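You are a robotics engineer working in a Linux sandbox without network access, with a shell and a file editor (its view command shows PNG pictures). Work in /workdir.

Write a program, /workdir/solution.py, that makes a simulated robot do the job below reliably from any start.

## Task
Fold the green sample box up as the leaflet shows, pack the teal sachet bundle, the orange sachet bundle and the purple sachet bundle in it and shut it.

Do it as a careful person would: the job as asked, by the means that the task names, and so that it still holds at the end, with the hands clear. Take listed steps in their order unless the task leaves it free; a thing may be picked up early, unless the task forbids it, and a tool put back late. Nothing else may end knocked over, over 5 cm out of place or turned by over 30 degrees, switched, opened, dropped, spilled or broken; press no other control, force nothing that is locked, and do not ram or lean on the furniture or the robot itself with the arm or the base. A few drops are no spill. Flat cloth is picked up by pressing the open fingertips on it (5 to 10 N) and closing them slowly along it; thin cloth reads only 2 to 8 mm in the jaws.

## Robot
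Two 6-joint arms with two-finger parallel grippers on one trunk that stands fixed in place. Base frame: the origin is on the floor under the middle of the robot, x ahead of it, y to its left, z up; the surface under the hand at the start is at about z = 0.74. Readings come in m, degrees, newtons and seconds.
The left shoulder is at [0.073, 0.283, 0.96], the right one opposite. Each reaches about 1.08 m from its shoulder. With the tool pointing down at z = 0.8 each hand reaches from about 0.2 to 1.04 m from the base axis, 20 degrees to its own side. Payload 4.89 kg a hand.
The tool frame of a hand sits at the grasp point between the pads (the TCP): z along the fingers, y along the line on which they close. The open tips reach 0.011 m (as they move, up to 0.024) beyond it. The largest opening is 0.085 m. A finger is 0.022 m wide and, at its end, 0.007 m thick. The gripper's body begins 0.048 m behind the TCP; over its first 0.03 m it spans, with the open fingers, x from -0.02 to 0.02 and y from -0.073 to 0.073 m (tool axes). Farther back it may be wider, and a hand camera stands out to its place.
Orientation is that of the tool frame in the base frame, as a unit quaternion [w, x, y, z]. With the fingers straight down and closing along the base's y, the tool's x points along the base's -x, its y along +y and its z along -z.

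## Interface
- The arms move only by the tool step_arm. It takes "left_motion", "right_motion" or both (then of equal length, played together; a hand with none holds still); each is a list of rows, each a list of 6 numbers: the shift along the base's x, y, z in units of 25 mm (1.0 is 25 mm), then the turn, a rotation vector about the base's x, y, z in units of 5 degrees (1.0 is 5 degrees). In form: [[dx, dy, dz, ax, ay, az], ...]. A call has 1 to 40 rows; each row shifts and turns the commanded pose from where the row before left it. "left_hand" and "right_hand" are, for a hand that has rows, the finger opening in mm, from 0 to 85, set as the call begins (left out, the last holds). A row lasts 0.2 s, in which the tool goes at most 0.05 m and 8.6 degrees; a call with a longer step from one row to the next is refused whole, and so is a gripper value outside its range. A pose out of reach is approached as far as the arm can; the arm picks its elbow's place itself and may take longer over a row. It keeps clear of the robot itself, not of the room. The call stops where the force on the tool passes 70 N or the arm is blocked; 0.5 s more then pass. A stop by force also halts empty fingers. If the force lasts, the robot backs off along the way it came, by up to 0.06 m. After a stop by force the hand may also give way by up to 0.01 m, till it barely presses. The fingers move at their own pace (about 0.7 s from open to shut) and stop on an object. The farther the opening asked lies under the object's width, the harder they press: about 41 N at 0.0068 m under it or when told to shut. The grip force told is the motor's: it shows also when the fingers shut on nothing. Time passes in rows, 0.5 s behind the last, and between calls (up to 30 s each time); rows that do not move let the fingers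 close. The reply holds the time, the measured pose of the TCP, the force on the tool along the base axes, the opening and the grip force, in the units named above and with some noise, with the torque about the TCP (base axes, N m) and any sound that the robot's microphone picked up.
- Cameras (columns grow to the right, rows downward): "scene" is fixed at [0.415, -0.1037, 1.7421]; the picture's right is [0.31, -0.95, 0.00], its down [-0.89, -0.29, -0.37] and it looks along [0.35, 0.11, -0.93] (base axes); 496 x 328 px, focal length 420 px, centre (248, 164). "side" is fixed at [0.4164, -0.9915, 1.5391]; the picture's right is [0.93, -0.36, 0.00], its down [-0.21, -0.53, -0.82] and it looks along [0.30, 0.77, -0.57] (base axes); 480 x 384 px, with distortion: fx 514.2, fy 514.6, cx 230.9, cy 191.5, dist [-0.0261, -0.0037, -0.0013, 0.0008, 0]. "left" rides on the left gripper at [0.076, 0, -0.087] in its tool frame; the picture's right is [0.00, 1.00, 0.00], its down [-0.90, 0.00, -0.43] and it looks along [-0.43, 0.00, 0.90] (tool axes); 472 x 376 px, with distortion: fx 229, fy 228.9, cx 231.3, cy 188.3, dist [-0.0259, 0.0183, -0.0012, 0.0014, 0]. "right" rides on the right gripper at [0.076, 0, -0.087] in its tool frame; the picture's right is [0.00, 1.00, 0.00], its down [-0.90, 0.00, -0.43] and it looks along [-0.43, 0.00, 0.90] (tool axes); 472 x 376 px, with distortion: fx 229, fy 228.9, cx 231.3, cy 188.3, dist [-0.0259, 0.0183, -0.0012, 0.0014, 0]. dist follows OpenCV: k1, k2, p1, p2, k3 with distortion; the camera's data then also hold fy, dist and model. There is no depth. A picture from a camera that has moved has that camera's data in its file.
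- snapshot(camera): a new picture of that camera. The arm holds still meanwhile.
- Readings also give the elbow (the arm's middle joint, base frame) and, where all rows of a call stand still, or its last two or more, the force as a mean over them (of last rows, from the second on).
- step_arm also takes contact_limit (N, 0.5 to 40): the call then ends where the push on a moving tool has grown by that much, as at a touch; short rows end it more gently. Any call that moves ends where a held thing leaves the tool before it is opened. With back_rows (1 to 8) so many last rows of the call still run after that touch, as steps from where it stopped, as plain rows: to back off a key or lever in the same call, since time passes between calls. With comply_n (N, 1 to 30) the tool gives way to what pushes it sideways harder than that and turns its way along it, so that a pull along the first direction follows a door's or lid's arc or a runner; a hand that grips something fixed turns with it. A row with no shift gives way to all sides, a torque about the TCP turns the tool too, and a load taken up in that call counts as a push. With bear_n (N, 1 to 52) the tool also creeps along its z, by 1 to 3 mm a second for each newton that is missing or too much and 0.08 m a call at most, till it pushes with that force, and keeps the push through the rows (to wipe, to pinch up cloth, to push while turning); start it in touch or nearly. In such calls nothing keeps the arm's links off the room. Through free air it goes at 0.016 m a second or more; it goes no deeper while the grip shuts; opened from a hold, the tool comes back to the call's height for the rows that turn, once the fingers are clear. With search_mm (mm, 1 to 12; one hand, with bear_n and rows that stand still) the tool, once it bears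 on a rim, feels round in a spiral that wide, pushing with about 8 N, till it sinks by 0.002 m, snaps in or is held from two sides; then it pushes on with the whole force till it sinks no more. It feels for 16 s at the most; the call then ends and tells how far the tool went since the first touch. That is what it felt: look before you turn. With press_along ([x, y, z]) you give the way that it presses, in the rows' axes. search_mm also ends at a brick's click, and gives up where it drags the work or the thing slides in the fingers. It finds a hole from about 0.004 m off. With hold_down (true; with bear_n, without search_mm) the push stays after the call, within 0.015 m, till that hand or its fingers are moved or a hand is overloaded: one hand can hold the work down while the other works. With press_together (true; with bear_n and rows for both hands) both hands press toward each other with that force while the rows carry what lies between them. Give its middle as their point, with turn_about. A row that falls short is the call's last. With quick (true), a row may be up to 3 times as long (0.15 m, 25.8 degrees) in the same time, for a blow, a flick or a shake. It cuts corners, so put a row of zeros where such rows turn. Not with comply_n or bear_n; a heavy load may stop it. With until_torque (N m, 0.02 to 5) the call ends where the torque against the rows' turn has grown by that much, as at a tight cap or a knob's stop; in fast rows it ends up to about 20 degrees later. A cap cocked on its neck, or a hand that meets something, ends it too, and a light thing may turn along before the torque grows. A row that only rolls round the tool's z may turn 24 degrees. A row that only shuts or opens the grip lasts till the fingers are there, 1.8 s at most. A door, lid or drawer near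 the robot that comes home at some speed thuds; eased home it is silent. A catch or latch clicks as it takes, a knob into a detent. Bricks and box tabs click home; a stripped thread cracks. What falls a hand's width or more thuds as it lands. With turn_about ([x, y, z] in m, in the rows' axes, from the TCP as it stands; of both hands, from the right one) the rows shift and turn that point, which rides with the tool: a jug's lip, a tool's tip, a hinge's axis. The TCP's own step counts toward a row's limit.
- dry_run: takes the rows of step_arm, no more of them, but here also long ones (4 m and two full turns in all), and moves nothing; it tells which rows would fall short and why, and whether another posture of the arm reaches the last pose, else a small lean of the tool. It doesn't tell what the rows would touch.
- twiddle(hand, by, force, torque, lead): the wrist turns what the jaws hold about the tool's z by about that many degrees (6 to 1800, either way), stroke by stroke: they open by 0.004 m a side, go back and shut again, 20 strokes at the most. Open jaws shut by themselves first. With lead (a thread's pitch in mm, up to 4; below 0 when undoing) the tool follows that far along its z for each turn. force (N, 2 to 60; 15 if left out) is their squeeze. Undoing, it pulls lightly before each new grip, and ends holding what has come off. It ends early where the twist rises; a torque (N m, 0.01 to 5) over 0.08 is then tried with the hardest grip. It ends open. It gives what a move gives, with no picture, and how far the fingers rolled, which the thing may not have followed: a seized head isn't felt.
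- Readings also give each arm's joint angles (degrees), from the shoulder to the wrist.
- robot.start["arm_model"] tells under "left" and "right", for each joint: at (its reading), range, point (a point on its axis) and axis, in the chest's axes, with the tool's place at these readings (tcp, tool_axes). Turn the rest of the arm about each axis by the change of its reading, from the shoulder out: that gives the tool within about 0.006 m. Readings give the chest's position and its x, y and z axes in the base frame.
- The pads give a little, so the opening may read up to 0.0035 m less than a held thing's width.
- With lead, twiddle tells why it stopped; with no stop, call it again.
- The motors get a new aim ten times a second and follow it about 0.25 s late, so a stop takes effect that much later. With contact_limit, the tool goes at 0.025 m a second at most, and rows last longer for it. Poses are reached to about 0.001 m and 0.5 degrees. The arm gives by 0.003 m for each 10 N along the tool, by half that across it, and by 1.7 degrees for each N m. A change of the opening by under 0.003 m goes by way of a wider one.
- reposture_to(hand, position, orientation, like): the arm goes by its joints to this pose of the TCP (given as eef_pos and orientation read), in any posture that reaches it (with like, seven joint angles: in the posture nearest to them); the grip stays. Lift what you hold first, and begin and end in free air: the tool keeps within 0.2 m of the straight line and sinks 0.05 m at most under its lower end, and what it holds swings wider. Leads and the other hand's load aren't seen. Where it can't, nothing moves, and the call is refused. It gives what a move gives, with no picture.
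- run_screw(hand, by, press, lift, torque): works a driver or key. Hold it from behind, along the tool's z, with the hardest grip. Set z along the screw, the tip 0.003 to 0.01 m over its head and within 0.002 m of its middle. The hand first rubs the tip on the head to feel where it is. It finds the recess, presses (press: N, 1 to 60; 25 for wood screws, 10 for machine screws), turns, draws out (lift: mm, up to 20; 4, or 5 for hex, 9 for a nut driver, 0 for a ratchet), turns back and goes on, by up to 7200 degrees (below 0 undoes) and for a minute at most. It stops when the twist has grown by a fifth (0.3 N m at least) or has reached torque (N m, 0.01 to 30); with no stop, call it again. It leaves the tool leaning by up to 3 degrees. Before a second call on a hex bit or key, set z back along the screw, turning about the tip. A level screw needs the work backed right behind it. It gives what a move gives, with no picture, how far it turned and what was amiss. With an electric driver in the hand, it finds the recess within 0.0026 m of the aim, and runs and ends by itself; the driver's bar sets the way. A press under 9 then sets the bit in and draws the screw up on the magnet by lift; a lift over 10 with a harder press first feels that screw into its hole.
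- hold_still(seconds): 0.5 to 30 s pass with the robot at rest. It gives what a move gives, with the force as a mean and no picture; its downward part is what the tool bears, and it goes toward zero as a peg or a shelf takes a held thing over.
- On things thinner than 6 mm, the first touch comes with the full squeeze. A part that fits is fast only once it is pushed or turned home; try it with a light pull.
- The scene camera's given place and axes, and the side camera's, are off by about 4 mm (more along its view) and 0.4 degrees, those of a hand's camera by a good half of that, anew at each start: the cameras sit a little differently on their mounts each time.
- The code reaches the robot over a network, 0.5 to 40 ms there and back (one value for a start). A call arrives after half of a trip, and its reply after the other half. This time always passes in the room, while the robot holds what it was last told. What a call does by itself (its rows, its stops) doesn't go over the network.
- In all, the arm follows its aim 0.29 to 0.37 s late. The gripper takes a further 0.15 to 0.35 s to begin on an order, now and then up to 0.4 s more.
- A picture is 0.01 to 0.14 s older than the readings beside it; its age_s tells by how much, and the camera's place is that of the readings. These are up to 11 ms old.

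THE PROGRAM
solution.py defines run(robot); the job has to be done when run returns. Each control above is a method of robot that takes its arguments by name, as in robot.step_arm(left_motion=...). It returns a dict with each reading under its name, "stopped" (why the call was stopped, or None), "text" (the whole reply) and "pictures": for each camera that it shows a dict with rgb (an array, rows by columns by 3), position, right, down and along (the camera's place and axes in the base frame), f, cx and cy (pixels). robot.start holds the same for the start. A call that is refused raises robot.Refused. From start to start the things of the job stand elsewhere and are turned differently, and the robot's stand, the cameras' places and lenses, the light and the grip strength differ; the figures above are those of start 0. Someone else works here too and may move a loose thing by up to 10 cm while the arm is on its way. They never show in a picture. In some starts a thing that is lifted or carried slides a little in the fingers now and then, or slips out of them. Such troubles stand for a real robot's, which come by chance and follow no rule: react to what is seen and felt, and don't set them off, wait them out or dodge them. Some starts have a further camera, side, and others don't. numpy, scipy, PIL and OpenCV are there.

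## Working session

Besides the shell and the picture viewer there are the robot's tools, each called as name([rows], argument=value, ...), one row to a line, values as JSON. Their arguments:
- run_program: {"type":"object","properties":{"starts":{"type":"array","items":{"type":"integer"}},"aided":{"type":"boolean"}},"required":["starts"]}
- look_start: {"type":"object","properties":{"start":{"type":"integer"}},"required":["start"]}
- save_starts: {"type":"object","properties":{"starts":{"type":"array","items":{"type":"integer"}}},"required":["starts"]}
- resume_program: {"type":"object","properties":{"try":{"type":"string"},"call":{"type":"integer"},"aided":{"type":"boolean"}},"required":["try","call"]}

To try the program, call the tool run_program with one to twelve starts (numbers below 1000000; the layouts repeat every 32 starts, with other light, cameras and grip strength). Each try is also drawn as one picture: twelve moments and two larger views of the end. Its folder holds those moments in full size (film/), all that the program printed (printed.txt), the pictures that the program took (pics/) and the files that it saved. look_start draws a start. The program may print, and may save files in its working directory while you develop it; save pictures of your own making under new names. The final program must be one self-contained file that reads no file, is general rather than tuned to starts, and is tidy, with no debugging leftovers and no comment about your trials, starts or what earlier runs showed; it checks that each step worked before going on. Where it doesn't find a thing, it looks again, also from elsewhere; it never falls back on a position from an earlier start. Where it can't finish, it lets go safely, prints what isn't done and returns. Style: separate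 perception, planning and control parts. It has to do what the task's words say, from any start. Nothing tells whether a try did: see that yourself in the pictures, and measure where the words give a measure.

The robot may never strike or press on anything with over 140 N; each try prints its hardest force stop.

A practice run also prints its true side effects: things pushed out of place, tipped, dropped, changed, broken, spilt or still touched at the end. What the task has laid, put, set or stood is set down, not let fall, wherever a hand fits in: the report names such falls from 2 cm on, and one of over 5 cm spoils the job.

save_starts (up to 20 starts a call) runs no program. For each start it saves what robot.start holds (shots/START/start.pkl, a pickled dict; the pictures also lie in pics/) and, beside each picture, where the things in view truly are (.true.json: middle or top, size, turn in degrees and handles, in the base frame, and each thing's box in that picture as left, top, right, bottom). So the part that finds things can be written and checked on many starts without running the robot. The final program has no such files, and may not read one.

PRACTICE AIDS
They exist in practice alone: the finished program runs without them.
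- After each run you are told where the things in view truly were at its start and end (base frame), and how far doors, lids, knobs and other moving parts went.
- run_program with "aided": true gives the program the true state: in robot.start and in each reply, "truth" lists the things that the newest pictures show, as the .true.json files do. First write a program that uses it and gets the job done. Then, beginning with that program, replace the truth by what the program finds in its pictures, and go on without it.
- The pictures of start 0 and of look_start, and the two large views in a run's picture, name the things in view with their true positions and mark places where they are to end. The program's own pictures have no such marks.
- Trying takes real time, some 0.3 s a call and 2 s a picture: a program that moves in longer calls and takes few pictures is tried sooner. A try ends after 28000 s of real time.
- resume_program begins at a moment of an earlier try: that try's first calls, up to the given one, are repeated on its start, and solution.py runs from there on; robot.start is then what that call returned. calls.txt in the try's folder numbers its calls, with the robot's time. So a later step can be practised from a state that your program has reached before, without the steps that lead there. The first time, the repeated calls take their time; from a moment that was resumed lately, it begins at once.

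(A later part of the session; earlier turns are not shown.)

```bash
cd /workdir && cat src/c_control.py src/e_bench.py src/h_job.py src/g_packing.py
```

```text
# ======================================================================================
# Control
# ======================================================================================

ROW_UNITS = np.array([25, 25, 25, 5, 5, 5])


def leg(first, last):
    """The shift and the rotation vector that lead from one pose to another."""
    return np.r_[last.p - first.p, Rotation.from_matrix(last.R @ first.R.T).as_rotvec(degrees=True)]


def pairwise(items):
    return zip(items, items[1:])


class Hands:
    """Leads the two tools along paths, which are lists of poses of the TCP in the base frame."""

    def __init__(self, robot):
        self.robot = robot
        self.reply = robot.start
        self.aim = {hand: self.pose(hand) for hand in SIDE}
        self.clicks = 0
        self.fell_short = False

    def pose(self, hand):
        w, x, y, z = self.reply[f"{hand}_orientation"]
        return Pose(np.array(self.reply[f"{hand}_eef_pos"]) * 1000, Rotation.from_quat([x, y, z, w]).as_matrix())

    def opening(self, hand):
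        return self.reply[f"{hand}_opening"] * 1000

    def holds(self, hand):
        return self.opening(hand) > 0.7 and self.reply[f"{hand}_grasp_force"] > 6

    def force(self, hand):
        return np.array(self.reply.get(f"{hand}_mean force", self.reply[f"{hand}_force"]))

    def _call(self, rows, grips, **options):
        arguments = {f"{hand}_motion": np.asarray(motion, float).tolist() for hand, motion in rows.items()}
        arguments.update({f"{hand}_hand": float(width) for hand, width in grips.items()})
        self.reply = self.robot.step_arm(**arguments, **options)
        self.clicks += "click" in str(self.reply.get("heard"))
        for hand in rows:
            if self.reply["stopped"] or np.linalg.norm(self.force(hand)) < 2.5:
                self.aim[hand] = self.pose(hand)
        stopped = self.reply["stopped"]
        if "out of reach" in self.reply["text"] or stopped and not re.search("as much as was asked|left the tool", stopped):
            self.aim.update({hand: self.pose(hand) for hand in rows})
            self.fell_short = not stopped
            raise Mishap(stopped or "an arm fell short of its pose")
        return stopped

    def follow(self, paths, speed=40.0, swing=8.0, grips=None, carrying=False, **options):
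        """Runs paths of equal length together, by at most speed mm and swing degrees a row.

        Returns why the robot stopped on the way, or None. The robot also stops when something
        leaves the fingers, which matters only while a hand is carrying.
        """
        marks = self._spread({hand: self.aim[hand] for hand in paths}, paths, speed, swing)
        self.spare = min(getattr(self, "spare", 999), *(spare_reach(hand, mark[hand]) for mark in marks for hand in paths))  # dev
        if any(spare_reach(hand, mark[hand]) < 0 for mark in marks for hand in paths):
            self.fell_short = True
            raise Mishap("a pose is out of reach")
        while marks:
            batch, marks = marks[:40], marks[40:]
            rows = {hand: [leg(a, b) / ROW_UNITS for a, b in pairwise([self.aim[hand]] + [mark[hand] for mark in batch])]
                    for hand in paths}
            self.aim.update(batch[-1])
            stopped = self._call(rows, grips or {}, **options)
            if stopped and (carrying or "left the tool" not in stopped):
                return stopped
            if stopped:
                marks = batch[int(re.search(r"row (\d+)", stopped)[1]) - 1:] + marks
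            if marks:
                marks = self._spread({hand: self.aim[hand] for hand in paths},
                                     {hand: [mark[hand] for mark in marks] for hand in paths}, speed, swing)
        return None

    @staticmethod
    def _spread(last, paths, speed, swing):
        """The poses of the hands at the end of each row."""
        marks = []
        for poses in zip(*paths.values()):
            legs = {hand: leg(last[hand], pose) for hand, pose in zip(paths, poses)}
            longest = max(max(np.linalg.norm(way[:3]) / speed, np.linalg.norm(way[3:]) / swing) for way in legs.values())
            for part in np.linspace(0, 1, max(1, int(np.ceil(longest - 0.02))) + 1)[1:]:
                marks.append({hand: Pose(last[hand].p + part * way[:3], turn(way[3:], part) @ last[hand].R)
                              for hand, way in legs.items()})
            last = marks[-1]
        return marks

    def move(self, hand, *path, grip=None, **how):
        return self.follow({hand: list(path)}, grips=None if grip is None else {hand: grip}, **how)

    def travel(self, paths, **how):
        """Like follow, through free air: a wrist that has far to turn takes the way that its stops allow."""
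        for hand, path in paths.items():
            first, last = self.aim[hand], path[0]
            if abs(wrist_roll(hand, first) - wrist_roll(hand, last)) > 135:
                self.move(hand, Pose((first.p + last.p) / 2, turn(Z_AXIS, -90) @ facing()), swing=8.5)
        return self.follow(paths, speed=48, swing=8.5, **how)

    def grip(self, hand, width, rows=4):
        self._call({hand: np.zeros((rows, 6))}, {hand: width})

    def touch_down(self, hand, pose, beyond=8.0, limit=3.0, **how):
        """Lowers the tool to a pose and a little beyond, till it meets something; returns how far over the pose it is."""
        self.move(hand, pose.shifted(z=-beyond), speed=3.0, contact_limit=limit, **how)
        return self.pose(hand).p[2] - pose.p[2]

    def press_to(self, hand, pose):
        """Presses the tool down to the height of a pose, making up for the way in which the arm gives."""
        for _ in range(2):
            self.move(hand, self.aim[hand].shifted(z=np.clip(pose.p[2] - self.pose(hand).p[2], -6, 0)), speed=3)

    def hold_down(self, hand, force, grip=None, rows=8):
        """Keeps the tool pushing straight down till that hand is moved again."""
        self._call({hand: np.zeros((rows, 6))}, {} if grip is None else {hand: grip},
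                   bear_n=force, hold_down=True, press_along=[0, 0, -1])
        self.aim[hand] = self.pose(hand)

    def wait(self, seconds):
        self.reply = self.robot.hold_still(seconds=seconds)
# ======================================================================================
# The bench: what is known of the things on it, and moves in the box frame
# ======================================================================================

TRIES = 3


class Bench:
    def __init__(self, robot):
        self.hands, self.eyes = Hands(robot), Eyes(robot)
        self.box, self.table = None, None
        self.bundles = {}                 # poses by colour
        self.locked = set()               # creases that cannot move any more
        self.confirmed = self.doubted = False

    def stand(self):
        """A frame at the box that is square to the robot, however the box is turned."""
        x, y, _ = self.box.pose((0, 25, 0)) if self.box else (760, 0, 0)
        return lying(np.clip(x, 640, 780), np.clip(y, -60, 60), TABLE_Z, -90)

    def withdraw(self, view="lookout"):
        self.hands.travel({hand: [self.stand() @ viewpoint(hand, view)] for hand in SIDE}, grips=dict.fromkeys(SIDE, 85))

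    def pictures_from(self, view):
        self.withdraw(view)
        return self.eyes.shoot(*CAMERAS)

    def survey(self):
        """Finds the blank, the bundles and the table, and calibrates the cameras on the blank."""
        for _ in range(TRIES):
            pictures = self.pictures_from("wide")
            self.box = find_blank(pictures)
            for view in ("overview", "oblique", "lookout"):
                pictures += self.pictures_from(view)
            blank = find_blank(pictures[-6:])
            if blank and is_near((self.box or blank).pose, blank.pose, 14, 14, 4):
                break
        else:
            raise Unfinished("the flat box is not to be seen lying still")
        self.box = self.eyes.calibrate(pictures, blank)
        for colour in COLOURS:
            self.find_bundle(colour, pictures)
        self.table = Table(pictures, self.box, self.bundles)
        self.mark("survey")

    def look(self, expected=()):
        """Withdraws the hands and finds the box, some of whose creases should by now be at the expected angles."""
        supposed = self.box.with_angles(dict(expected))
        bent = [name for name in CREASES if (abs(supposed.angles[name]) > 10 or name in expected) and name not in self.locked]
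        for view in ("lookout", "overview", "wide"):
            box = find_box(self.pictures_from(view), supposed, bent, doubtful=expected)
            if box:
                self.confirmed, self.doubted = self.doubted and is_near(box.pose, self.box.pose, 6, 6, 3), False
                self.update(box)
                self.mark("look")
                return
        raise Unfinished("the box is not to be seen")

    def update(self, box):
        """Takes note of a new state of the box; what is packed has moved with it."""
        motion = box.pose @ self.box.pose.inverse()
        self.bundles = {colour: motion @ pose if pose.p[2] > TABLE_Z + 1 else pose for colour, pose in self.bundles.items()}
        self.box = box

    def confirm(self):
        """Before the box is first touched after a look, makes sure that it is still there."""
        if not self.confirmed and has_moved(self.eyes.shoot("scene")[0], self.box, self.table):
            self.doubted = True
            raise Mishap("the box is no longer where it was")
        self.confirmed = True

    def floor_under(self, point):
        x, y, _ = np.abs(self.box.pose.inverse()(point))
        return CARD if x < HALF_WIDTH and y < HALF_DEPTH else 0.0

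    def find_bundle(self, colour, pictures=()):
        """Finds a bundle in these pictures or else in new ones, from one view after another."""
        for view in (None, "overview", "wide", "lookout", "oblique"):
            pictures = self.pictures_from(view) if view else pictures
            spot = spot_bundle(pictures, colour) if pictures else None
            if spot is not None:
                fits = [fit_bundle(picture, colour, spot, self.floor_under(spot)) for picture in pictures]
                self.bundles[colour] = max(fits, key=lambda fit: fit[1])[0]
                return
        raise Unfinished(f"the {colour} bundle is not to be seen")

    def inspect_bundles(self, hand, near):
        """Measures, with a hand's camera, the bundles that should be near a point; returns the colours of those seen."""
        picture, seen = self.eyes.shoot(hand)[0], []
        for colour, known in self.bundles.items():
            if np.linalg.norm((known.p - near)[:2]) < 120:
                pose, quality = fit_bundle(picture, colour, known.p, self.floor_under(known.p))
                self.mark(f"inspect {colour} {quality:.2f}", colour, pose)
                if quality > 0.68:
                    self.bundles[colour] = pose
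                    seen.append(colour)
        return seen

    def others(self, colour):
        return [pose for name, pose in self.bundles.items() if name != colour]

    def go(self, hand, *path, **how):
        return self.hands.move(hand, *(self.box.pose @ pose for pose in path), **how)

    def here(self, hand):
        return self.box.pose.inverse() @ self.hands.aim[hand]

    def back_off(self):
        """Sets down whatever is held and draws both hands straight back."""
        for hand in SIDE:
            if self.hands.holds(hand):
                self.hands.touch_down(hand, self.hands.pose(hand), beyond=100)
                self.hands.grip(hand, min(max(self.hands.opening(hand) + 8, 30), 85))
        for hand in SIDE:
            tool = self.hands.pose(hand)
            if tool.p[2] < TABLE_Z + 220:
                clear = tool.along(-70)
                self.hands.move(hand, clear, clear.shifted(x=-20, z=max(TABLE_Z + 170 - clear.p[2], 0)), speed=20)
# ======================================================================================
# The job
# ======================================================================================

def tried(bench, skill, *arguments):
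    """Runs a skill; after a mishap the hands back off. Tells whether it ran to its end."""
    try:
        skill(bench, *arguments)
        return True
    except Mishap as mishap:
        print(f"{skill.__name__}: {mishap}")
        bench.back_off()
        return False


def move_aside(bench, colours, keep_off):
    """Parks the first of these bundles that can be taken."""
    for colour in colours:
        if plan_grasp(bench.bundles[colour], bench.others(colour), bench.box, for_packing=False):
            if not tried(bench, park, colour, keep_off):
                bench.find_bundle(colour)
            return
    raise Unfinished(f"the {colours[0]} bundle cannot be taken where it lies")


def bring_to_edge(bench):
    """Slides the blank till its front wall juts out over the table's edge, with the bundles clear of it and in reach."""
    for _ in range(16):
        there = is_near(bench.box.pose, folding_edge(bench.table), 9, 25, 4)
        route, stroke = ([bench.box.pose], None) if there else plan_slide(bench.box.pose, bench.table, bench.bundles)
        keep_off = swept(route)
        awkward = in_the_way(bench.bundles, keep_off) + [
            colour for colour, pose in bench.bundles.items() if not plan_grasp(pose, bench.others(colour), bench.box, for_packing=True)]
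        if awkward:
            move_aside(bench, awkward, keep_off)
        elif there:
            return
        else:
            tried(bench, slide, stroke)
        bench.look()
    raise Unfinished("the blank does not get to the table's edge")


def bring_to_work_place(bench):
    """Draws the box back if it has strayed: the farther off the table is, or after a reach that failed, the sooner."""
    goal = work_place(bench.table)
    leeway = np.array([20, 28, 6]) * (0.3 if bench.hands.fell_short else np.interp(goal.p[0], [660, 738], [1, 0.65]))
    bench.hands.fell_short = False
    for _ in range(TRIES):
        if is_near(bench.box.pose, goal, *leeway):
            return
        tried(bench, shift_box, goal)
        bench.look()
        leeway = (14, 20, 4.5)
    if not is_near(bench.box.pose, goal, *leeway):
        raise Unfinished("the box does not get within reach")


def fold(bench, skill, arguments, expected, share=0.75, prepare=bring_to_work_place):
    """Repeats a fold till its creases are seen to keep a share of the expected angles."""
    for _ in range(TRIES):
        prepare(bench)
        tried(bench, skill, *arguments)
        bench.look(expected)
        if all(bench.box.angles[name] > share * angle for name, angle in expected.items() if angle > 0):
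            return
    raise Unfinished(f"these creases do not stay folded: {', '.join(expected)}")


def fold_tray(bench):
    fold(bench, fold_front, (), {"front": 79}, prepare=bring_to_edge)
    fold(bench, lift_back, (), {"back": 52})
    fold(bench, fold_back, (), {"back": 94, "left back ear": -35, "right back ear": -35}, share=0.93)
    for hand in ("right", "left"):
        fold(bench, fold_ears, (hand,), {f"{hand} front ear": 86, f"{hand} back ear": 83})
    for hand in ("right", "left"):
        shut = dict(zip(side_creases(hand), (90, 94, 85)))
        fold(bench, fold_side, (hand,), shut, share=0.8)
        shut.update({f"{hand} front ear": 89, f"{hand} back ear": 89})
        bench.box.angles.update(shut)
        bench.locked.update(shut)


def pack_bundles(bench):
    for colour in COLOURS:
        for _ in range(3 * TRIES):
            bring_to_work_place(bench)
            if colour not in SLOTS and gap_between(bench)[1] < 78:
                tried(bench, spread)
                bench.look()
                continue
            packed = tried(bench, pack, colour, SLOTS.get(colour) or gap_between(bench)[0])
            bench.look()
            if not packed:
                bench.find_bundle(colour)
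            if bench.floor_under(bench.bundles[colour].p) and (
                    packed or not plan_grasp(bench.bundles[colour], bench.others(colour), bench.box, for_packing=True)):
                break
        else:
            raise Unfinished(f"the {colour} bundle is not in the box")


def clear_walls(bench):
    """Leaves room between the bundles and the walls for the lid's wings and flap."""
    for _ in range(2 * TRIES):
        corners = {colour: footprint(bench, colour) for colour in COLOURS}
        stray = [colour for colour, points in corners.items() if np.abs(points[:, 0]).max() > 91 or points[:, 1].min() < -43]
        if not stray:
            return
        if not tried(bench, draw_in, stray[0]):
            bench.look()
    raise Unfinished("the bundles leave no room for the lid's wings")


def shut_box(bench):
    clear_walls(bench)
    bench.look()
    for hand in ("left", "right"):
        fold(bench, fold_wing, (hand,), {f"{hand} wing": 85}, share=0.85)
    fold(bench, fold_flap, (), {"flap": 55}, share=0.6)
    for _ in range(TRIES):
        angles = bench.box.angles
        if angles["lid"] < 20:
            bring_to_work_place(bench)
        pressed = tried(bench, press_lid if angles["lid"] > 66 and angles["flap"] > 80 else shut_lid)
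        bench.look({"lid": 90, "flap": 90})
        if pressed and bench.box.angles["lid"] > 78 and bench.box.angles["flap"] > 70:
            return
    raise Unfinished("the lid does not stay shut")


def run(robot):
    bench = Bench(robot)
    stages = {"finding the things": Bench.survey, "folding the box": fold_tray, "packing the bundles": pack_bundles, "shutting the box": shut_box}
    for number, stage in enumerate(stages.values()):
        try:
            stage(bench)
        except (Unfinished, Mishap, robot.Refused) as trouble:
            print(f"Not done: {', '.join(list(stages)[number:])} ({trouble})")
            with suppress(Mishap, robot.Refused):
                bench.back_off()
            return
    print("The box is folded, packed and shut.")
# ======================================================================================
# Skills: the bundles
# ======================================================================================

CARRY = 32.0                              # of a bundle over the table: just clear of the others
SLOTS = {"teal": -44.0, "orange": 44.0}   # X of the first two; nearer the side walls there is no room for the hand


def reach_over(bench, hand, tool, opening):
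    """Brings an empty hand over a pose, round the lid if that stands up."""
    hover = tool.shifted(z=HOVER)
    ways = way_round(bench.stand(), tool.p, 170) if bench.box.angles["back"] > 10 and not bench.floor_under(tool.p) else []
    bench.hands.travel({hand: [Pose(way, hover.R) for way in ways] + [hover]}, grips={hand: opening})


def fetch(bench, colour, for_packing):
    """Takes a bundle, after a close look at it, and lifts it a little. Returns the grasp."""
    hands, grasp = bench.hands, None
    for _ in range(4):
        known, before = bench.bundles[colour], grasp
        grasp = plan_grasp(known, bench.others(colour), bench.box, for_packing)
        if not grasp:
            raise Mishap(f"the {colour} bundle cannot be taken where it lies")
        if before and before.hand != grasp.hand:
            bench.withdraw()
        reach_over(bench, grasp.hand, grasp.seat @ grasp.tool, grasp.opening)
        if colour not in bench.inspect_bundles(grasp.hand, known.p):
            raise Mishap(f"the {colour} bundle is no longer where it was")
        seen = bench.bundles[colour]
        swing = wrap(seen.yaw - known.yaw, 180)
        if np.linalg.norm(seen.p - known.p) < 12 and abs(swing) < 10:
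            break
    grasp.seat = lying(*seen.p, grasp.seat.yaw + swing)
    tool = grasp.seat @ grasp.tool
    hands.move(grasp.hand, tool.shifted(z=30), speed=20)
    if hands.move(grasp.hand, tool, speed=5, contact_limit=6):
        raise Mishap(f"the fingers did not get down beside the {colour} bundle")
    hands.grip(grasp.hand, 0)
    bench.mark(f"gripped {hands.opening(grasp.hand):.1f}", colour)
    check_grip(bench, colour, grasp)
    return grasp


def check_grip(bench, colour, grasp):
    if abs(bench.hands.opening(grasp.hand) - grasp.width + 1.5) > 4:
        raise Mishap(f"the {colour} bundle is not in the fingers")


def carry(bench, colour, grasp, seats, **how):
    if bench.hands.move(grasp.hand, *(seat @ grasp.tool for seat in seats), carrying=True, **how):
        raise Mishap(f"the {colour} bundle slipped out of the fingers")
    check_grip(bench, colour, grasp)


def set_down(bench, colour, grasp, seat, early=np.inf):
    """Lowers a bundle till it rests and lets it go; not, and returns False, if it rests earlier than allowed."""
    hands, tool = bench.hands, seat @ grasp.tool
    height = hands.touch_down(grasp.hand, tool, limit=4, carrying=True)
    bench.mark(f"set down {height:.1f}", colour)
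    check_grip(bench, colour, grasp)
    if height > early:
        return False
    hands.grip(grasp.hand, grasp.width + 5)
    hands.move(grasp.hand, tool.shifted(z=25), speed=10)
    hands.move(grasp.hand, tool.shifted(z=HOVER))
    bench.bundles[colour] = seat @ lying(0, 0, 0, 90 * (grasp.width == BUNDLE[1]))
    if colour not in bench.inspect_bundles(grasp.hand, seat.p):
        raise Mishap(f"the {colour} bundle does not lie where it was set down")
    return True


def park(bench, colour, keep_off):
    """Puts a bundle somewhere else on the table."""
    grasp = fetch(bench, colour, for_packing=False)
    seat = plan_parking(grasp, bench.others(colour), bench.box, bench.table, keep_off)
    carry(bench, colour, grasp, [grasp.seat.shifted(z=CARRY), seat.shifted(z=CARRY), seat.shifted(z=20)], speed=25)
    set_down(bench, colour, grasp, seat)


def pack(bench, colour, x):
    """Sets a bundle down in the box, across it."""
    grasp = fetch(bench, colour, for_packing=True)
    hand, box = grasp.hand, bench.box.pose
    over_wall = WALL + 14
    ways = [Pose(way, box.R) for way in way_round(box, grasp.seat.p, CARRY)[::-1]]
    if bench.floor_under(grasp.seat.p):
        ways = [grasp.seat.shifted(z=over_wall)]
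    carry(bench, colour, grasp, [grasp.seat.shifted(z=CARRY), *ways], speed=25)
    held, quality = fit_bundle(bench.eyes.shoot(hand)[0], colour, ways[-1].p, ways[-1].p[2] - TABLE_Z)
    slid = ways[-1].inverse()(held.p)[1] if quality > 0.68 else 0.0
    bench.mark(f"in hand {slid:.1f} {quality:.2f}", colour, held)
    seat = box @ Pose((x, -slid, CARD))
    beside = Pose((*(ways[-1].p + 0.3 * (seat.p - ways[-1].p))[:2], TABLE_Z + over_wall), box.R)
    bench.confirm()
    carry(bench, colour, grasp, [beside, seat.shifted(z=over_wall - CARD), seat.shifted(z=32)], speed=22)
    if not set_down(bench, colour, grasp, seat, early=7):
        carry(bench, colour, grasp, [seat.shifted(z=over_wall - CARD), beside, ways[-1]], speed=22)
        raise Mishap(f"the {colour} bundle does not go in")


def footprint(bench, colour):
    """The corners of a bundle in the box frame."""
    return (bench.box.pose.inverse() @ bench.bundles[colour])([(*BUNDLE[:2] / 2 * signs, 0) for signs in product((-1, 1), repeat=2)])


def gap_between(bench):
    """X of the middle of the gap between the first two bundles in the box, and its width."""
    left, right = sorted((footprint(bench, colour)[:, 0] for colour in SLOTS), key=np.mean)
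    return (left.max() + right.min()) / 2, right.min() - left.max()


def spread(bench):
    """Makes room for the third bundle by opening the fingers between the first two."""
    R, middle = facing(0, 0, -14), gap_between(bench)[0]
    bench.go("right", tips(middle, 0, 85, R), grip=0)
    bench.confirm()
    bench.go("right", tips(middle, 0, 33, R), speed=20)
    if bench.go("right", tips(middle, 0, 11, R), speed=5, contact_limit=6):
        raise Mishap("the fingers did not get between the bundles")
    bench.go("right", *[tips(0, 0, 11, R)] * 4, grip=62)
    bench.mark(f"spread {bench.hands.opening('right'):.1f}")
    bench.hands.grip("right", 45, 2)
    bench.go("right", tips(0, 0, 85, R))
    bench.inspect_bundles("right", bench.box.pose.p)


def draw_in(bench, colour):
    """Draws a bundle in the box away from the walls, with the fingertips on its top."""
    R, (x, y, _) = facing(0, 0, -14), footprint(bench, colour).mean(axis=0)
    bench.go("right", tips(0.9 * x, y, 85, R), grip=0)
    bench.confirm()
    bench.go("right", tips(0.9 * x, y, 33, R), speed=12)
    bench.hands.hold_down("right", 4, rows=5)
    bench.go("right", bench.here("right").shifted(np.clip(x, -58, 58) - x, 2 - y), speed=3, bear_n=4, press_along=[0, 0, -1])
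    bench.go("right", bench.here("right").shifted(z=50), tips(0, 0, 85, R), grip=0)
    bench.hands.grip("right", 45, 2)
    bench.inspect_bundles("right", bench.box.pose.p)
```

```bash
cd /workdir && cat src/b_perception.py dev/tail.py dev/build.py dev/pt.py
```

```text
# ======================================================================================
# Perception
# ======================================================================================

HUES = {"green": (120, 172), "teal": (172, 202), "orange": (5, 42), "purple": (232, 290)}
CAMERAS = ("scene", "left", "right")
CELL = 4.0                                # of the maps of the table
MAP_X, MAP_Y = np.arange(420, 1300, CELL), np.arange(-680, 680, CELL)
MAP_POINTS = np.stack([*np.meshgrid(MAP_X, MAP_Y, indexing="ij"), np.full((len(MAP_X), len(MAP_Y)), TABLE_Z)], axis=-1)
RIMS = {name: panel.rim(5.0) for name, panel in PANELS.items()}


def cell_of(points):
    """Column and row of points in the maps of the table."""
    return (np.asarray(points)[..., 1::-1] - (MAP_Y[0], MAP_X[0])) / CELL


def sample(image, pixels):
    """The image's values at (column, row) pairs, which form a 2D array; zero outside it."""
    return cv2.remap(image.astype(np.float32), pixels.astype(np.float32), None, cv2.INTER_LINEAR)


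def disc(radius):
    return cv2.getStructuringElement(cv2.MORPH_ELLIPSE, (2 * radius + 1,) * 2)


def grown(mask, radius):
    return cv2.dilate(mask.astype(np.uint8), disc(radius)) > 0


def shrunk(mask, radius):
    return ~grown(~mask, radius)


def filled(polygons, shape):
    mask = np.zeros(shape[:2], np.uint8)
    for polygon in polygons:
        cv2.fillConvexPoly(mask, np.round(np.clip(polygon, -5000, 5000) * 8).astype(np.int32), 1, shift=3)
    return mask > 0


def faces(box, eye):
    """For each panel its placement and the height on the flat blank of the face that is turned to the eye."""
    return {name: (placed, CARD * (placed.inverse()(eye)[2] > CARD / 2)) for name, placed in box.placements().items()}


def face_corners(box, eye):
    return [placed(raised(PANELS[name].outline, z)) for name, (placed, z) in faces(box, eye).items()]


class Picture:
    """A camera picture without distortion, with colours that are scaled to make the table white."""

    def __init__(self, name, data, mount):
        self.name = name
        self.K = np.array([[data["f"], 0, data["cx"]], [0, data.get("fy", data["f"]), data["cy"]], [0, 0, 1]])
        axes = Rotation.from_matrix(np.c_[data["right"], data["down"], data["along"]]).as_matrix()
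        self.camera = Pose(np.array(data["position"]) * 1000, axes) @ mount
        rgb = cv2.undistort(np.asarray(data["rgb"], np.float32), self.K, np.array(data.get("dist", [0.0] * 5), float))
        self.rgb = rgb / self._table_colour(rgb)
        self.hue, self.saturation, self.value = cv2.split(cv2.cvtColor(self.rgb, cv2.COLOR_RGB2HSV))
        self.green = self.coloured("green")
        blocking = [shrunk((self.value < 0.24) & ~self.green, 3)] + [shrunk(self.coloured(colour), 2) for colour in COLOURS]
        self.hidden = grown(np.any(blocking, axis=0), 7) & ~self.green

    def _table_colour(self, rgb):
        seen = self.from_above(rgb)[(MAP_X > 680) & (MAP_X < 1000)].reshape(-1, 3)
        plain = seen[(seen.min(axis=1) > 70) & (seen.min(axis=1) > 0.62 * seen.max(axis=1))]
        return np.median(plain if len(plain) > 50 else rgb.reshape(-1, 3), axis=0).astype(np.float32) + 1

    def coloured(self, colour):
        low, high = HUES[colour]
        return (self.hue > low) & (self.hue < high) & (self.saturation > 0.3) & (self.saturation * self.value > 0.06)

    def bare_table(self):
        return (self.saturation < 0.13) & (self.rgb[..., 2] < 1.1 * self.rgb[..., 0]) & (self.value > 0.5)

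    def project(self, points, mount=Pose()):
        seen = (self.camera @ mount).inverse()(points) @ self.K.T
        return seen[..., :2] / np.maximum(seen[..., 2:], 1.0)

    def locate(self, pixels, z):
        """The points at a height that are seen at these pixels."""
        rays = raised(pixels, 1.0) @ np.linalg.inv(self.K).T @ self.camera.R.T
        return self.camera.p + rays * (z - self.camera.p[2]) / np.minimum(rays[:, 2:], -1e-3)

    def from_above(self, image, height=0.0):
        return sample(image, self.project(MAP_POINTS + (0, 0, height)))

    def evidence(self):
        """Positive where the box is seen, negative where something else is, zero where the view is blocked."""
        return np.where(self.hidden, 0.0, np.where(self.green, 1.0, -1.0))

    def silhouette(self, box):
        return filled([self.project(corners) for corners in face_corners(box, self.camera.p)], self.rgb.shape)

    def contour_matches(self, box, reach):
        """Pairs points on the outline of a supposed box with the nearby places where the green ends.

        Returns their panels, their places on the flat blank, the pixels found and the outline's normals.
        """
        panels, flat, pixels, normals = [], [], [], []
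        for name, (placed, z) in faces(box, self.camera.p).items():
            points, outward = RIMS[name]
            at, out, on = (self.project(placed(raised(points + shift, z))) for shift in (0, outward, outward[:, ::-1] * (1, -1)))
            normal = (on - at)[:, ::-1] * (1, -1)
            normal *= np.sign(np.sum(normal * (out - at), axis=1, keepdims=True)) / (np.linalg.norm(normal, axis=1, keepdims=True) + 1e-9)
            panels += [name] * len(points)
            flat.append(raised(points, z))
            pixels.append(at)
            normals.append(normal)
        panels, flat, pixels, normals = np.array(panels), np.vstack(flat), np.vstack(pixels), np.vstack(normals)

        def across(image, offsets):
            return sample(image, pixels[:, None] + np.asarray(offsets)[..., None] * normals[:, None])

        drawn = across(self.silhouette(box), [-2, 2, 4, reach + 2]) > 0.5
        offsets = np.arange(-reach, reach + 0.1, 0.5)
        greenness = self.rgb[..., 1] - self.rgb[..., 0]
        fall = across(greenness, offsets - 1) - across(greenness, offsets + 1)
        fall *= (across(self.green, offsets - 2) > 0.5) & (across(~self.green & ~self.hidden, offsets + 2.5) > 0.5)
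        found = offsets[np.argmax(fall * (1 - 0.4 * np.abs(offsets) / reach), axis=1)][:, None]
        fine = found + np.arange(-2, 2.1, 0.5)
        slope = np.maximum(across(greenness, fine - 0.5) - across(greenness, fine + 0.5), 0) ** 2 + 1e-9
        found = np.sum(slope * fine, axis=1) / np.sum(slope, axis=1)
        good = drawn[:, 0] & ~drawn[:, 1:].any(axis=1) & (fall.max(axis=1) > 0.06)
        return panels[good], flat[good], (pixels + found[:, None] * normals)[good], normals[good]


def search_box(pictures, box, yaws):
    """The box, with its creases as they are, at the place and at that of the yaws which the pictures bear out best."""
    views = [(picture.camera.p, picture.from_above(picture.evidence())) for picture in pictures]
    half, best = 90, (-np.inf, None)
    for yaw in yaws:
        turned = Box(lying(*box.pose.p, yaw), box.angles)
        score = 0
        for eye, evidence in views:
            shadows = [eye + (corners - eye) * (eye[2] - TABLE_Z) / (eye[2] - corners[:, 2:]) for corners in face_corners(turned, eye)]
            stamp = filled([cell_of(shadow) - cell_of(box.pose.p) + half for shadow in shadows], (2 * half + 1,) * 2)
            score = score + cv2.filter2D(evidence, -1, stamp.astype(np.float32), borderType=cv2.BORDER_CONSTANT)
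        if score.max() > best[0]:
            best = score.max(), lying(*MAP_POINTS[np.unravel_index(score.argmax(), score.shape)], yaw)
    return Box(best[1], box.angles)


def fit_box(pictures, box, creases=(), cameras=(), reaches=(12, 7, 4, 3)):
    """Adjusts the box's place, some of its creases and the mounts of some cameras till its outline fits the pictures.

    Returns the box and, by camera, the correction of its mount.
    """
    spread = np.array([100.0, 100.0, 30.0] + [3.0] * len(creases) + [1.0, 1.0, 1.0, 0.12, 0.12, 0.12] * len(cameras))

    def changed(change):
        bends, shifts = change[3:3 + len(creases)], change[3 + len(creases):].reshape(-1, 6)
        moved = Box(lying(*(box.pose.p + (*change[:2], 0)), box.pose.yaw + change[2]), box.angles)
        return (moved.with_angles({name: box.angles[name] + bend for name, bend in zip(creases, bends)}),
                {name: Pose(shift[:3], turn(shift[3:], 1)) for name, shift in zip(cameras, shifts)})

    def misses(change, matches):
        supposed, mounts = changed(change)
        placed, parts = supposed.placements(), [change / spread]
        for picture, (panels, flat, pixels, normals) in zip(pictures, matches):
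            points = np.empty_like(flat)
            for name in set(panels):
                points[panels == name] = placed[name](flat[panels == name])
            miss = np.sum((picture.project(points, mounts.get(picture.name, Pose())) - pixels) * normals, axis=1)
            parts.append(miss / (1 + (miss / tolerance) ** 2) ** 0.4)
        return np.concatenate(parts)

    change = np.zeros(len(spread))
    for reach in reaches:
        tolerance = reach / 4
        matches = [picture.contour_matches(changed(change)[0], reach) for picture in pictures]
        change = least_squares(misses, change, args=(matches,), max_nfev=8, diff_step=None, x_scale="jac").x
    return changed(change)


def agreement(pictures, box):
    """Pixels in which the pictures bear a supposed box out, less those in which they speak against it."""
    return sum(picture.evidence()[picture.silhouette(box)].sum() for picture in pictures)


class Table:
    """The table's near edge, and how far each place on it is from its other edges and from fixed things."""

    def __init__(self, pictures, box, bundles):
        rises = [np.diff(picture.from_above(picture.value), axis=0) *
                 (picture.from_above(grown(picture.green | picture.hidden, 4))[1:] == 0) *
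                 (picture.from_above(np.ones_like(picture.value))[:-1] == 1) for picture in pictures]
        rise = np.clip(rises, -0.15, 0.15)[..., np.abs(MAP_Y) < 450].sum(axis=(0, 2))
        self.edge = MAP_X[np.argmax(rise[MAP_X[1:] < 850])] + CELL / 2

        votes = sum(picture.from_above(np.where(picture.hidden, 0, np.where(picture.bare_table(), 1.0, -0.6)))
                    for picture in pictures)
        loose = filled([cell_of(corners) for corners in face_corners(box, box.pose.p)], votes.shape)
        for pose in bundles.values():
            loose |= np.linalg.norm(MAP_POINTS - pose.p, axis=-1) < 70
        free = (votes > 0) | grown(loose, 2) | (MAP_POINTS[..., 0] < self.edge + 20)
        free = grown(shrunk(grown(free, 2), 12), 10)
        _, regions = cv2.connectedComponents(free.astype(np.uint8))
        self.room = cv2.distanceTransform((regions == regions[0, 0]).astype(np.uint8), cv2.DIST_L2, 5) * CELL

    def clearance(self, points):
        column, row = np.moveaxis(np.round(cell_of(points)).astype(int), -1, 0)
        return self.room[np.clip(row, 0, len(MAP_X) - 1), np.clip(column, 0, len(MAP_Y) - 1)]


def spot_bundle(pictures, colour):
    """Roughly where the pictures show a patch of a bundle's size and colour on the table or the box, or None."""
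    patch, ring = disc(7).astype(np.float32), (disc(24) - np.pad(disc(17), 7)).astype(np.float32)
    scores = []
    for picture in pictures:
        def share(mask, kernel):
            return cv2.filter2D(picture.from_above(mask, BUNDLE[2]), -1, kernel / kernel.sum(), borderType=cv2.BORDER_CONSTANT)

        coloured = picture.coloured(colour)
        scores.append(np.maximum(share(coloured, patch) - 4 * share(coloured, ring), 0) *
                      share(picture.bare_table() | picture.green, ring) ** 2)
    best = np.unravel_index(np.sum(scores, axis=0).argmax(), scores[0].shape)
    return MAP_POINTS[best] if max(score[best] for score in scores) > 0.1 else None


def fit_bundle(picture, colour, near, floor=0.0):
    """The pose of a bundle that lies flat near a point, and how well the picture fits that, from 0 to 1."""
    span = np.arange(-100.0, 101.0)
    points = np.stack([*np.meshgrid(span, span, indexing="ij"), np.zeros((len(span),) * 2)], axis=-1)
    top = points + (*near[:2], TABLE_Z + floor + BUNDLE[2])
    chroma = sample(picture.coloured(colour) * picture.saturation * picture.value, picture.project(top))

    def best_of(yaws):
        results = []
        for yaw in yaws:
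            along, across = np.abs(np.moveaxis(points[45:-45, 45:-45] @ turn(Z_AXIS, yaw), -1, 0)[:2])
            printed = np.clip(np.min([BUNDLE[0] / 2 - 1.5 - along, BUNDLE[1] / 2 - 1.5 - across, along - 7], axis=0), 0, 1)
            score = cv2.matchTemplate(chroma, printed.astype(np.float32), cv2.TM_CCORR) / np.linalg.norm(printed)
            row, column = np.unravel_index(score.argmax(), score.shape)
            seen = np.linalg.norm(chroma[row:row + len(printed), column:column + len(printed)])
            results.append((score.max(), score.max() / (seen + 1e-6), lying(*top[row + 55, column + 55, :2], TABLE_Z + floor, yaw)))
        return max(results, key=lambda result: result[0])

    rough = best_of(range(0, 180, 6))[2].yaw
    _, quality, pose = best_of(rough + np.arange(-4, 5))
    return pose, quality


def overlap(pictures, box):
    """How alike the green in the pictures and a supposed box are, from 0 to 1."""
    common = either = 0
    for picture in pictures:
        drawn = picture.silhouette(box)
        common += np.sum(drawn & picture.green)
        either += np.sum(drawn & ~picture.hidden | grown(drawn, 15) & picture.green)
    return common / max(either, 1)


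def has_moved(picture, box, table):
    """Whether a picture shows green over the table where a supposed box is not."""
    stray = picture.from_above(picture.green & (picture.value > 0.3) & ~grown(picture.silhouette(box), 4)) > 0.5
    return np.sum(shrunk(stray, 1) & (table.room > 10)) * CELL ** 2 > 800


class Eyes:
    """Takes pictures and keeps the corrections of the hand cameras' mounts."""

    def __init__(self, robot):
        self.robot = robot
        self.mounts = {}

    def shoot(self, *cameras):
        return [Picture(name, self.robot.snapshot(camera=name)["pictures"][name], self.mounts.get(name, Pose()))
                for name in cameras]

    def calibrate(self, pictures, blank):
        """Corrects the mounts, and the pictures, from several views of the flat blank; returns the blank."""
        blank, self.mounts = fit_box(pictures, blank, cameras=CAMERAS, reaches=(7, 4, 3))
        for picture in pictures:
            picture.camera = picture.camera @ self.mounts[picture.name]
        return blank


def find_blank(pictures):
    """The flat blank, wherever it lies, or None."""
    blank = fit_box(pictures, search_box(pictures, Box(lying(800, 0, TABLE_Z, 0)), range(0, 360, 6)))[0]
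    return blank if overlap(pictures, blank) > 0.7 else None


def likely_angles(name):
    return range(-50 if "ear" in name or name == "flap" else 0, 91 if name == "lid" else 121, 10)


def find_box(pictures, expected, bent, doubtful):
    """The box as the pictures show it, or None. Bent creases are measured; doubtful ones may be at any angle."""
    def merit(supposed):
        return agreement(pictures, supposed)

    box = fit_box(pictures, expected, bent)[0]
    if overlap(pictures, box) < 0.85:
        found = search_box(pictures, expected, expected.pose.yaw + np.arange(-48, 49, 6))
        box = max(box, fit_box(pictures, found, bent)[0], key=merit)
    for name in 2 * list(doubtful):
        names = [name] + [child for child in doubtful if name == "lid" == PANELS[child].parent]
        other = max((box.with_angles(dict(zip(names, angles))) for angles in product(*map(likely_angles, names))), key=merit)
        if merit(other) > merit(box) + 100:
            box = fit_box(pictures, other, bent)[0]
    return box if overlap(pictures, box) > 0.6 else None
# ---- dev harness
import pickle,time,traceback
np.set_printoptions(precision=1,suppress=True,linewidth=220)
import builtins
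QUIET=False
def print(*a):
    builtins.print(*a,file=open('log.txt','a'))
    if not QUIET or not str(a[0]).lstrip().startswith('#'): builtins.print(*a)
def ab(n): return ''.join(w[0] for w in n.split()) if ' ' in n else n
def key(n): return n[17:].replace('lid wing','wing').replace('wall top','top').replace(' wall','').replace('tuck flap','flap')
class Spy:
    def __init__(s,robot):
        s._r=robot; s.start=robot.start; s.Refused=robot.Refused; s.ang=dict.fromkeys(CREASES,0.); s.fresh=set(); s.things={}; s.n=0; s.shots=[]; s.kind=''; s.note(robot.start,'')
    def note(s,r,kind):
        s.last=r
        if not(kind==s.kind=='snapshot'): s.fresh=set(); s.seen={}
        s.kind=kind
        for t in r.get('truth',()):
            s.things[t['name']]=t; s.seen[t['name']]=t
            if 'now' in t: s.ang[key(t['name'])]=t['now']; s.fresh.add(key(t['name']))
        if kind=='snapshot': s.shots=s.shots[-8:]+list(r['pictures'].items())
        for l in r.get('text','').split('\n'):
            if any(w in l.lower() for w in('short','heard')): print(f'   #{s.n} TEXT',l[:200])
        if r.get('stopped') and "as much as was asked" not in r["stopped"]: print(f'   #{s.n} STOP',r['stopped'][:90])
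        return r
    def __getattr__(s,k):
        f=getattr(s._r,k)
        def g(*a,**kw): s.n+=1; return s.note(f(*a,**kw),k)
        return g
    def pose(s):
        b=s.things['green sample box']; A=[(0,0)]; B=[b['centre'][:2]]
        for t in s.seen.values():
            if 'now' in t and key(t['name']) in('front','back','left outer','right outer'): A.append(PANELS[key(t['name'])].pivot); B.append(t['pivot'][:2])
        A=np.array(A,float); B=np.array(B)*1000; yaw=b['yaw']
        if len(A)>2:
            a=A-A.mean(0); c=B-B.mean(0); y=np.degrees(np.arctan2((a[:,0]*c[:,1]-a[:,1]*c[:,0]).sum(),(a*c).sum())); yaw+=np.clip(wrap(y-yaw),-.5,.5)
        return lying(*(B-A@turn(Z_AXIS,yaw)[:2,:2].T).mean(0),740,yaw)
NET=False
def mark(j,tag,colour=None,pose=None):
    r=j.hands.robot; B=j.box.pose; head=f'#{r.n} {j.hands.reply["time"]:.0f}s {tag}'; aided='green sample box' in r.things
    if tag.split()[0] in getattr(j,'shoot',()):
        for c in getattr(j,'cams',CAMERAS): r.snapshot(camera=c)
    if tag in('look','survey'):
        T=Box(r.pose(),dict(r.ang)) if aided else j.box; d=B.inverse()(T.pose.p)[:2]; dy=wrap(T.pose.yaw-B.yaw)
        P=[Picture(n,x,j.eyes.mounts[n]) for n,x in r.shots[-3:]]
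        print(head.upper(),f'{B.p[:2]} {B.yaw:.1f} err{d} {dy:.1f} ov{overlap(P,j.box):.2f}',' '.join(f'{ab(k)}={j.box.angles[k]:.0f}/{v:.0f}'+('' if k in r.fresh else '?') for k,v in T.angles.items() if max(abs(v),abs(j.box.angles[k]))>4 and k not in j.locked),f'cpu{time.process_time():.0f}')
        if tag=='survey': print('   edge',j.table.edge,{c:(p.p[:2],(p.p[:2]-np.array(r.things[c+' sachet bundle']['centre'][:2])*1000) if aided else 0) for c,p in j.bundles.items()})
        tup=lambda p:(p.p,p.R)
        pickle.dump(dict(shots=r.shots[-3:],mounts={k:tup(m) for k,m in j.eyes.mounts.items()},box=(tup(B),j.box.angles),true=(tup(T.pose),T.angles,r.fresh),locked=j.locked,bundles={c:tup(p) for c,p in j.bundles.items()},table=vars(j.table),ask=getattr(j,'ask',None)),open(f'state_{r.n:03d}.pkl','wb'))
        if aided:
            bad=[k for k in r.fresh if abs(T.angles[k]-j.box.angles[k])>18 and k not in j.locked]
            if bad or np.abs(d).max()>6 or abs(dy)>3: print('   !!!! OFF',bad)
        return
    if not aided: print(head,'FL',B.R.T@j.hands.force('left'),'FR',B.R.T@j.hands.force('right')); return
    if colour:
        t=r.things[colour+' sachet bundle']; c=np.array(t['centre'])*1000
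        print(head,'true in box',B.inverse()(c),f"yaw{wrap(t['yaw']-B.yaw-90,180):.0f} t{t['tilt']}",f"err{(pose.p+(0,0,11)-c)} {wrap(pose.yaw-t['yaw'],180):.0f}" if pose else ''); return
    b=r.things['green sample box']; d=B.inverse()(np.array(b['centre'])*1000)-[0,0,1.5]
    print(head,f'd{d} yaw{wrap(b["yaw"]-B.yaw):.0f} t{b["tilt"]}',' '.join(f'{ab(k)}={v:.0f}' for k,v in r.ang.items() if abs(v)>2.5 and k in r.fresh and k not in j.locked),'FL',B.R.T@j.hands.force('left'),'FR',B.R.T@j.hands.force('right'),f"sp{getattr(j.hands,'spare',999):.0f}"); j.hands.spare=999
Bench.mark=mark
_look=Bench.look
def look_(j,expected=()):
    j.ask=((j.box.pose.p,j.box.pose.R),dict(j.box.angles),expected); _look(j,expected)
Bench.look=look_
def restore(robot,path,n=None):
    """bench as saved at a look"""
    d=pickle.load(open(path,'rb')); r=Spy(robot); r.n=n or int(path[-7:-4])
    if 'left_eef_pos' not in r.start: r.start={**r.start,**robot.hold_still(seconds=.5)}; r.n+=1
    j=Bench(r); j.eyes.mounts={k:Pose(*m) for k,m in d['mounts'].items()}
    j.box=Box(Pose(*d['box'][0]),d['box'][1]); j.locked=d['locked']; j.bundles={c:Pose(*p) for c,p in d['bundles'].items()}
    j.table=Table.__new__(Table); vars(j.table).update(d['table']); return j
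_run=run
def run(robot):
    global QUIET; QUIET=True; _run(Spy(robot))
import glob,sys,re
FILES=sorted(glob.glob('/workdir/src/*.py'))
def source(): return '\n\n'.join(open(f).read() for f in FILES)
def module():
    import types; m=types.ModuleType('sol'); sys.modules['sol']=m
    for f in FILES+['/workdir/dev/tail.py']: exec(compile(open(f).read(),f,'exec'),m.__dict__)
    return m
def final(): return ''.join(l for l in source().splitlines(True) if not re.match(r'\s*(self|bench)\.mark\(',l) and not l.rstrip().endswith('# dev'))
if __name__=='__main__':
    if len(sys.argv)>1: text=source()+'\n\n'+open('/workdir/dev/tail.py').read()+(sys.stdin.read() if sys.argv[1]=='-' else '')
    else: text=final()
    compile(text,'solution.py','exec'); open('/workdir/solution.py','w').write(text)
import sys,glob,json,time; sys.path.insert(0,'/workdir/dev')
import build,vis,cv2
S=build.module()
globals().update({k:v for k,v in vars(S).items() if not k.startswith('__')})
def pic(f,mounts={}):
    n=f.split('_')[-1][:-4]; return Picture(n,vis.load(f),mounts.get(n,Pose()))
def truth(s):
    T={}
    for f in glob.glob(f'/workdir/shots/{s%32}/pics/*.true.json'):
        d=json.load(open(f))
        for t in (d if isinstance(d,list) else d['things']): T[t['name']]=t
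    class R: pass
    r=R(); r.things=r.seen=T
    return Spy.pose(r),T
def draw(p,box,sc=2,reach=None):
    im=cv2.resize(np.clip(p.rgb*185,0,255).astype(np.uint8)[...,::-1],None,fx=sc,fy=sc,interpolation=cv2.INTER_CUBIC)
    if box:
        for c in face_corners(box,p.camera.p): cv2.polylines(im,[np.round(np.clip((p.project(c)+.5)*sc-.5,-5000,5000)*8).astype(np.int32)],True,(0,0,255),1,cv2.LINE_AA,3)
    if reach:
        for u in p.contour_matches(box,reach)[2]: cv2.circle(im,tuple(np.round((u+.5)*sc-.5).astype(int)),1,(0,255,255),-1)
    return im
def state(f):
    d=pickle.load(open(f,'rb')); M={k:Pose(*m) for k,m in d['mounts'].items()}
    d['P']=[Picture(n,x,M[n]) for n,x in d['shots']]; d['B']=Box(Pose(*d['box'][0]),d['box'][1]); d['T']=Box(Pose(*d['true'][0]),d['true'][1]); return d
def row(ims):
    h=max(i.shape[0] for i in ims); return np.hstack([np.pad(i,((0,h-i.shape[0]),(0,0),(0,0))) for i in ims])
```

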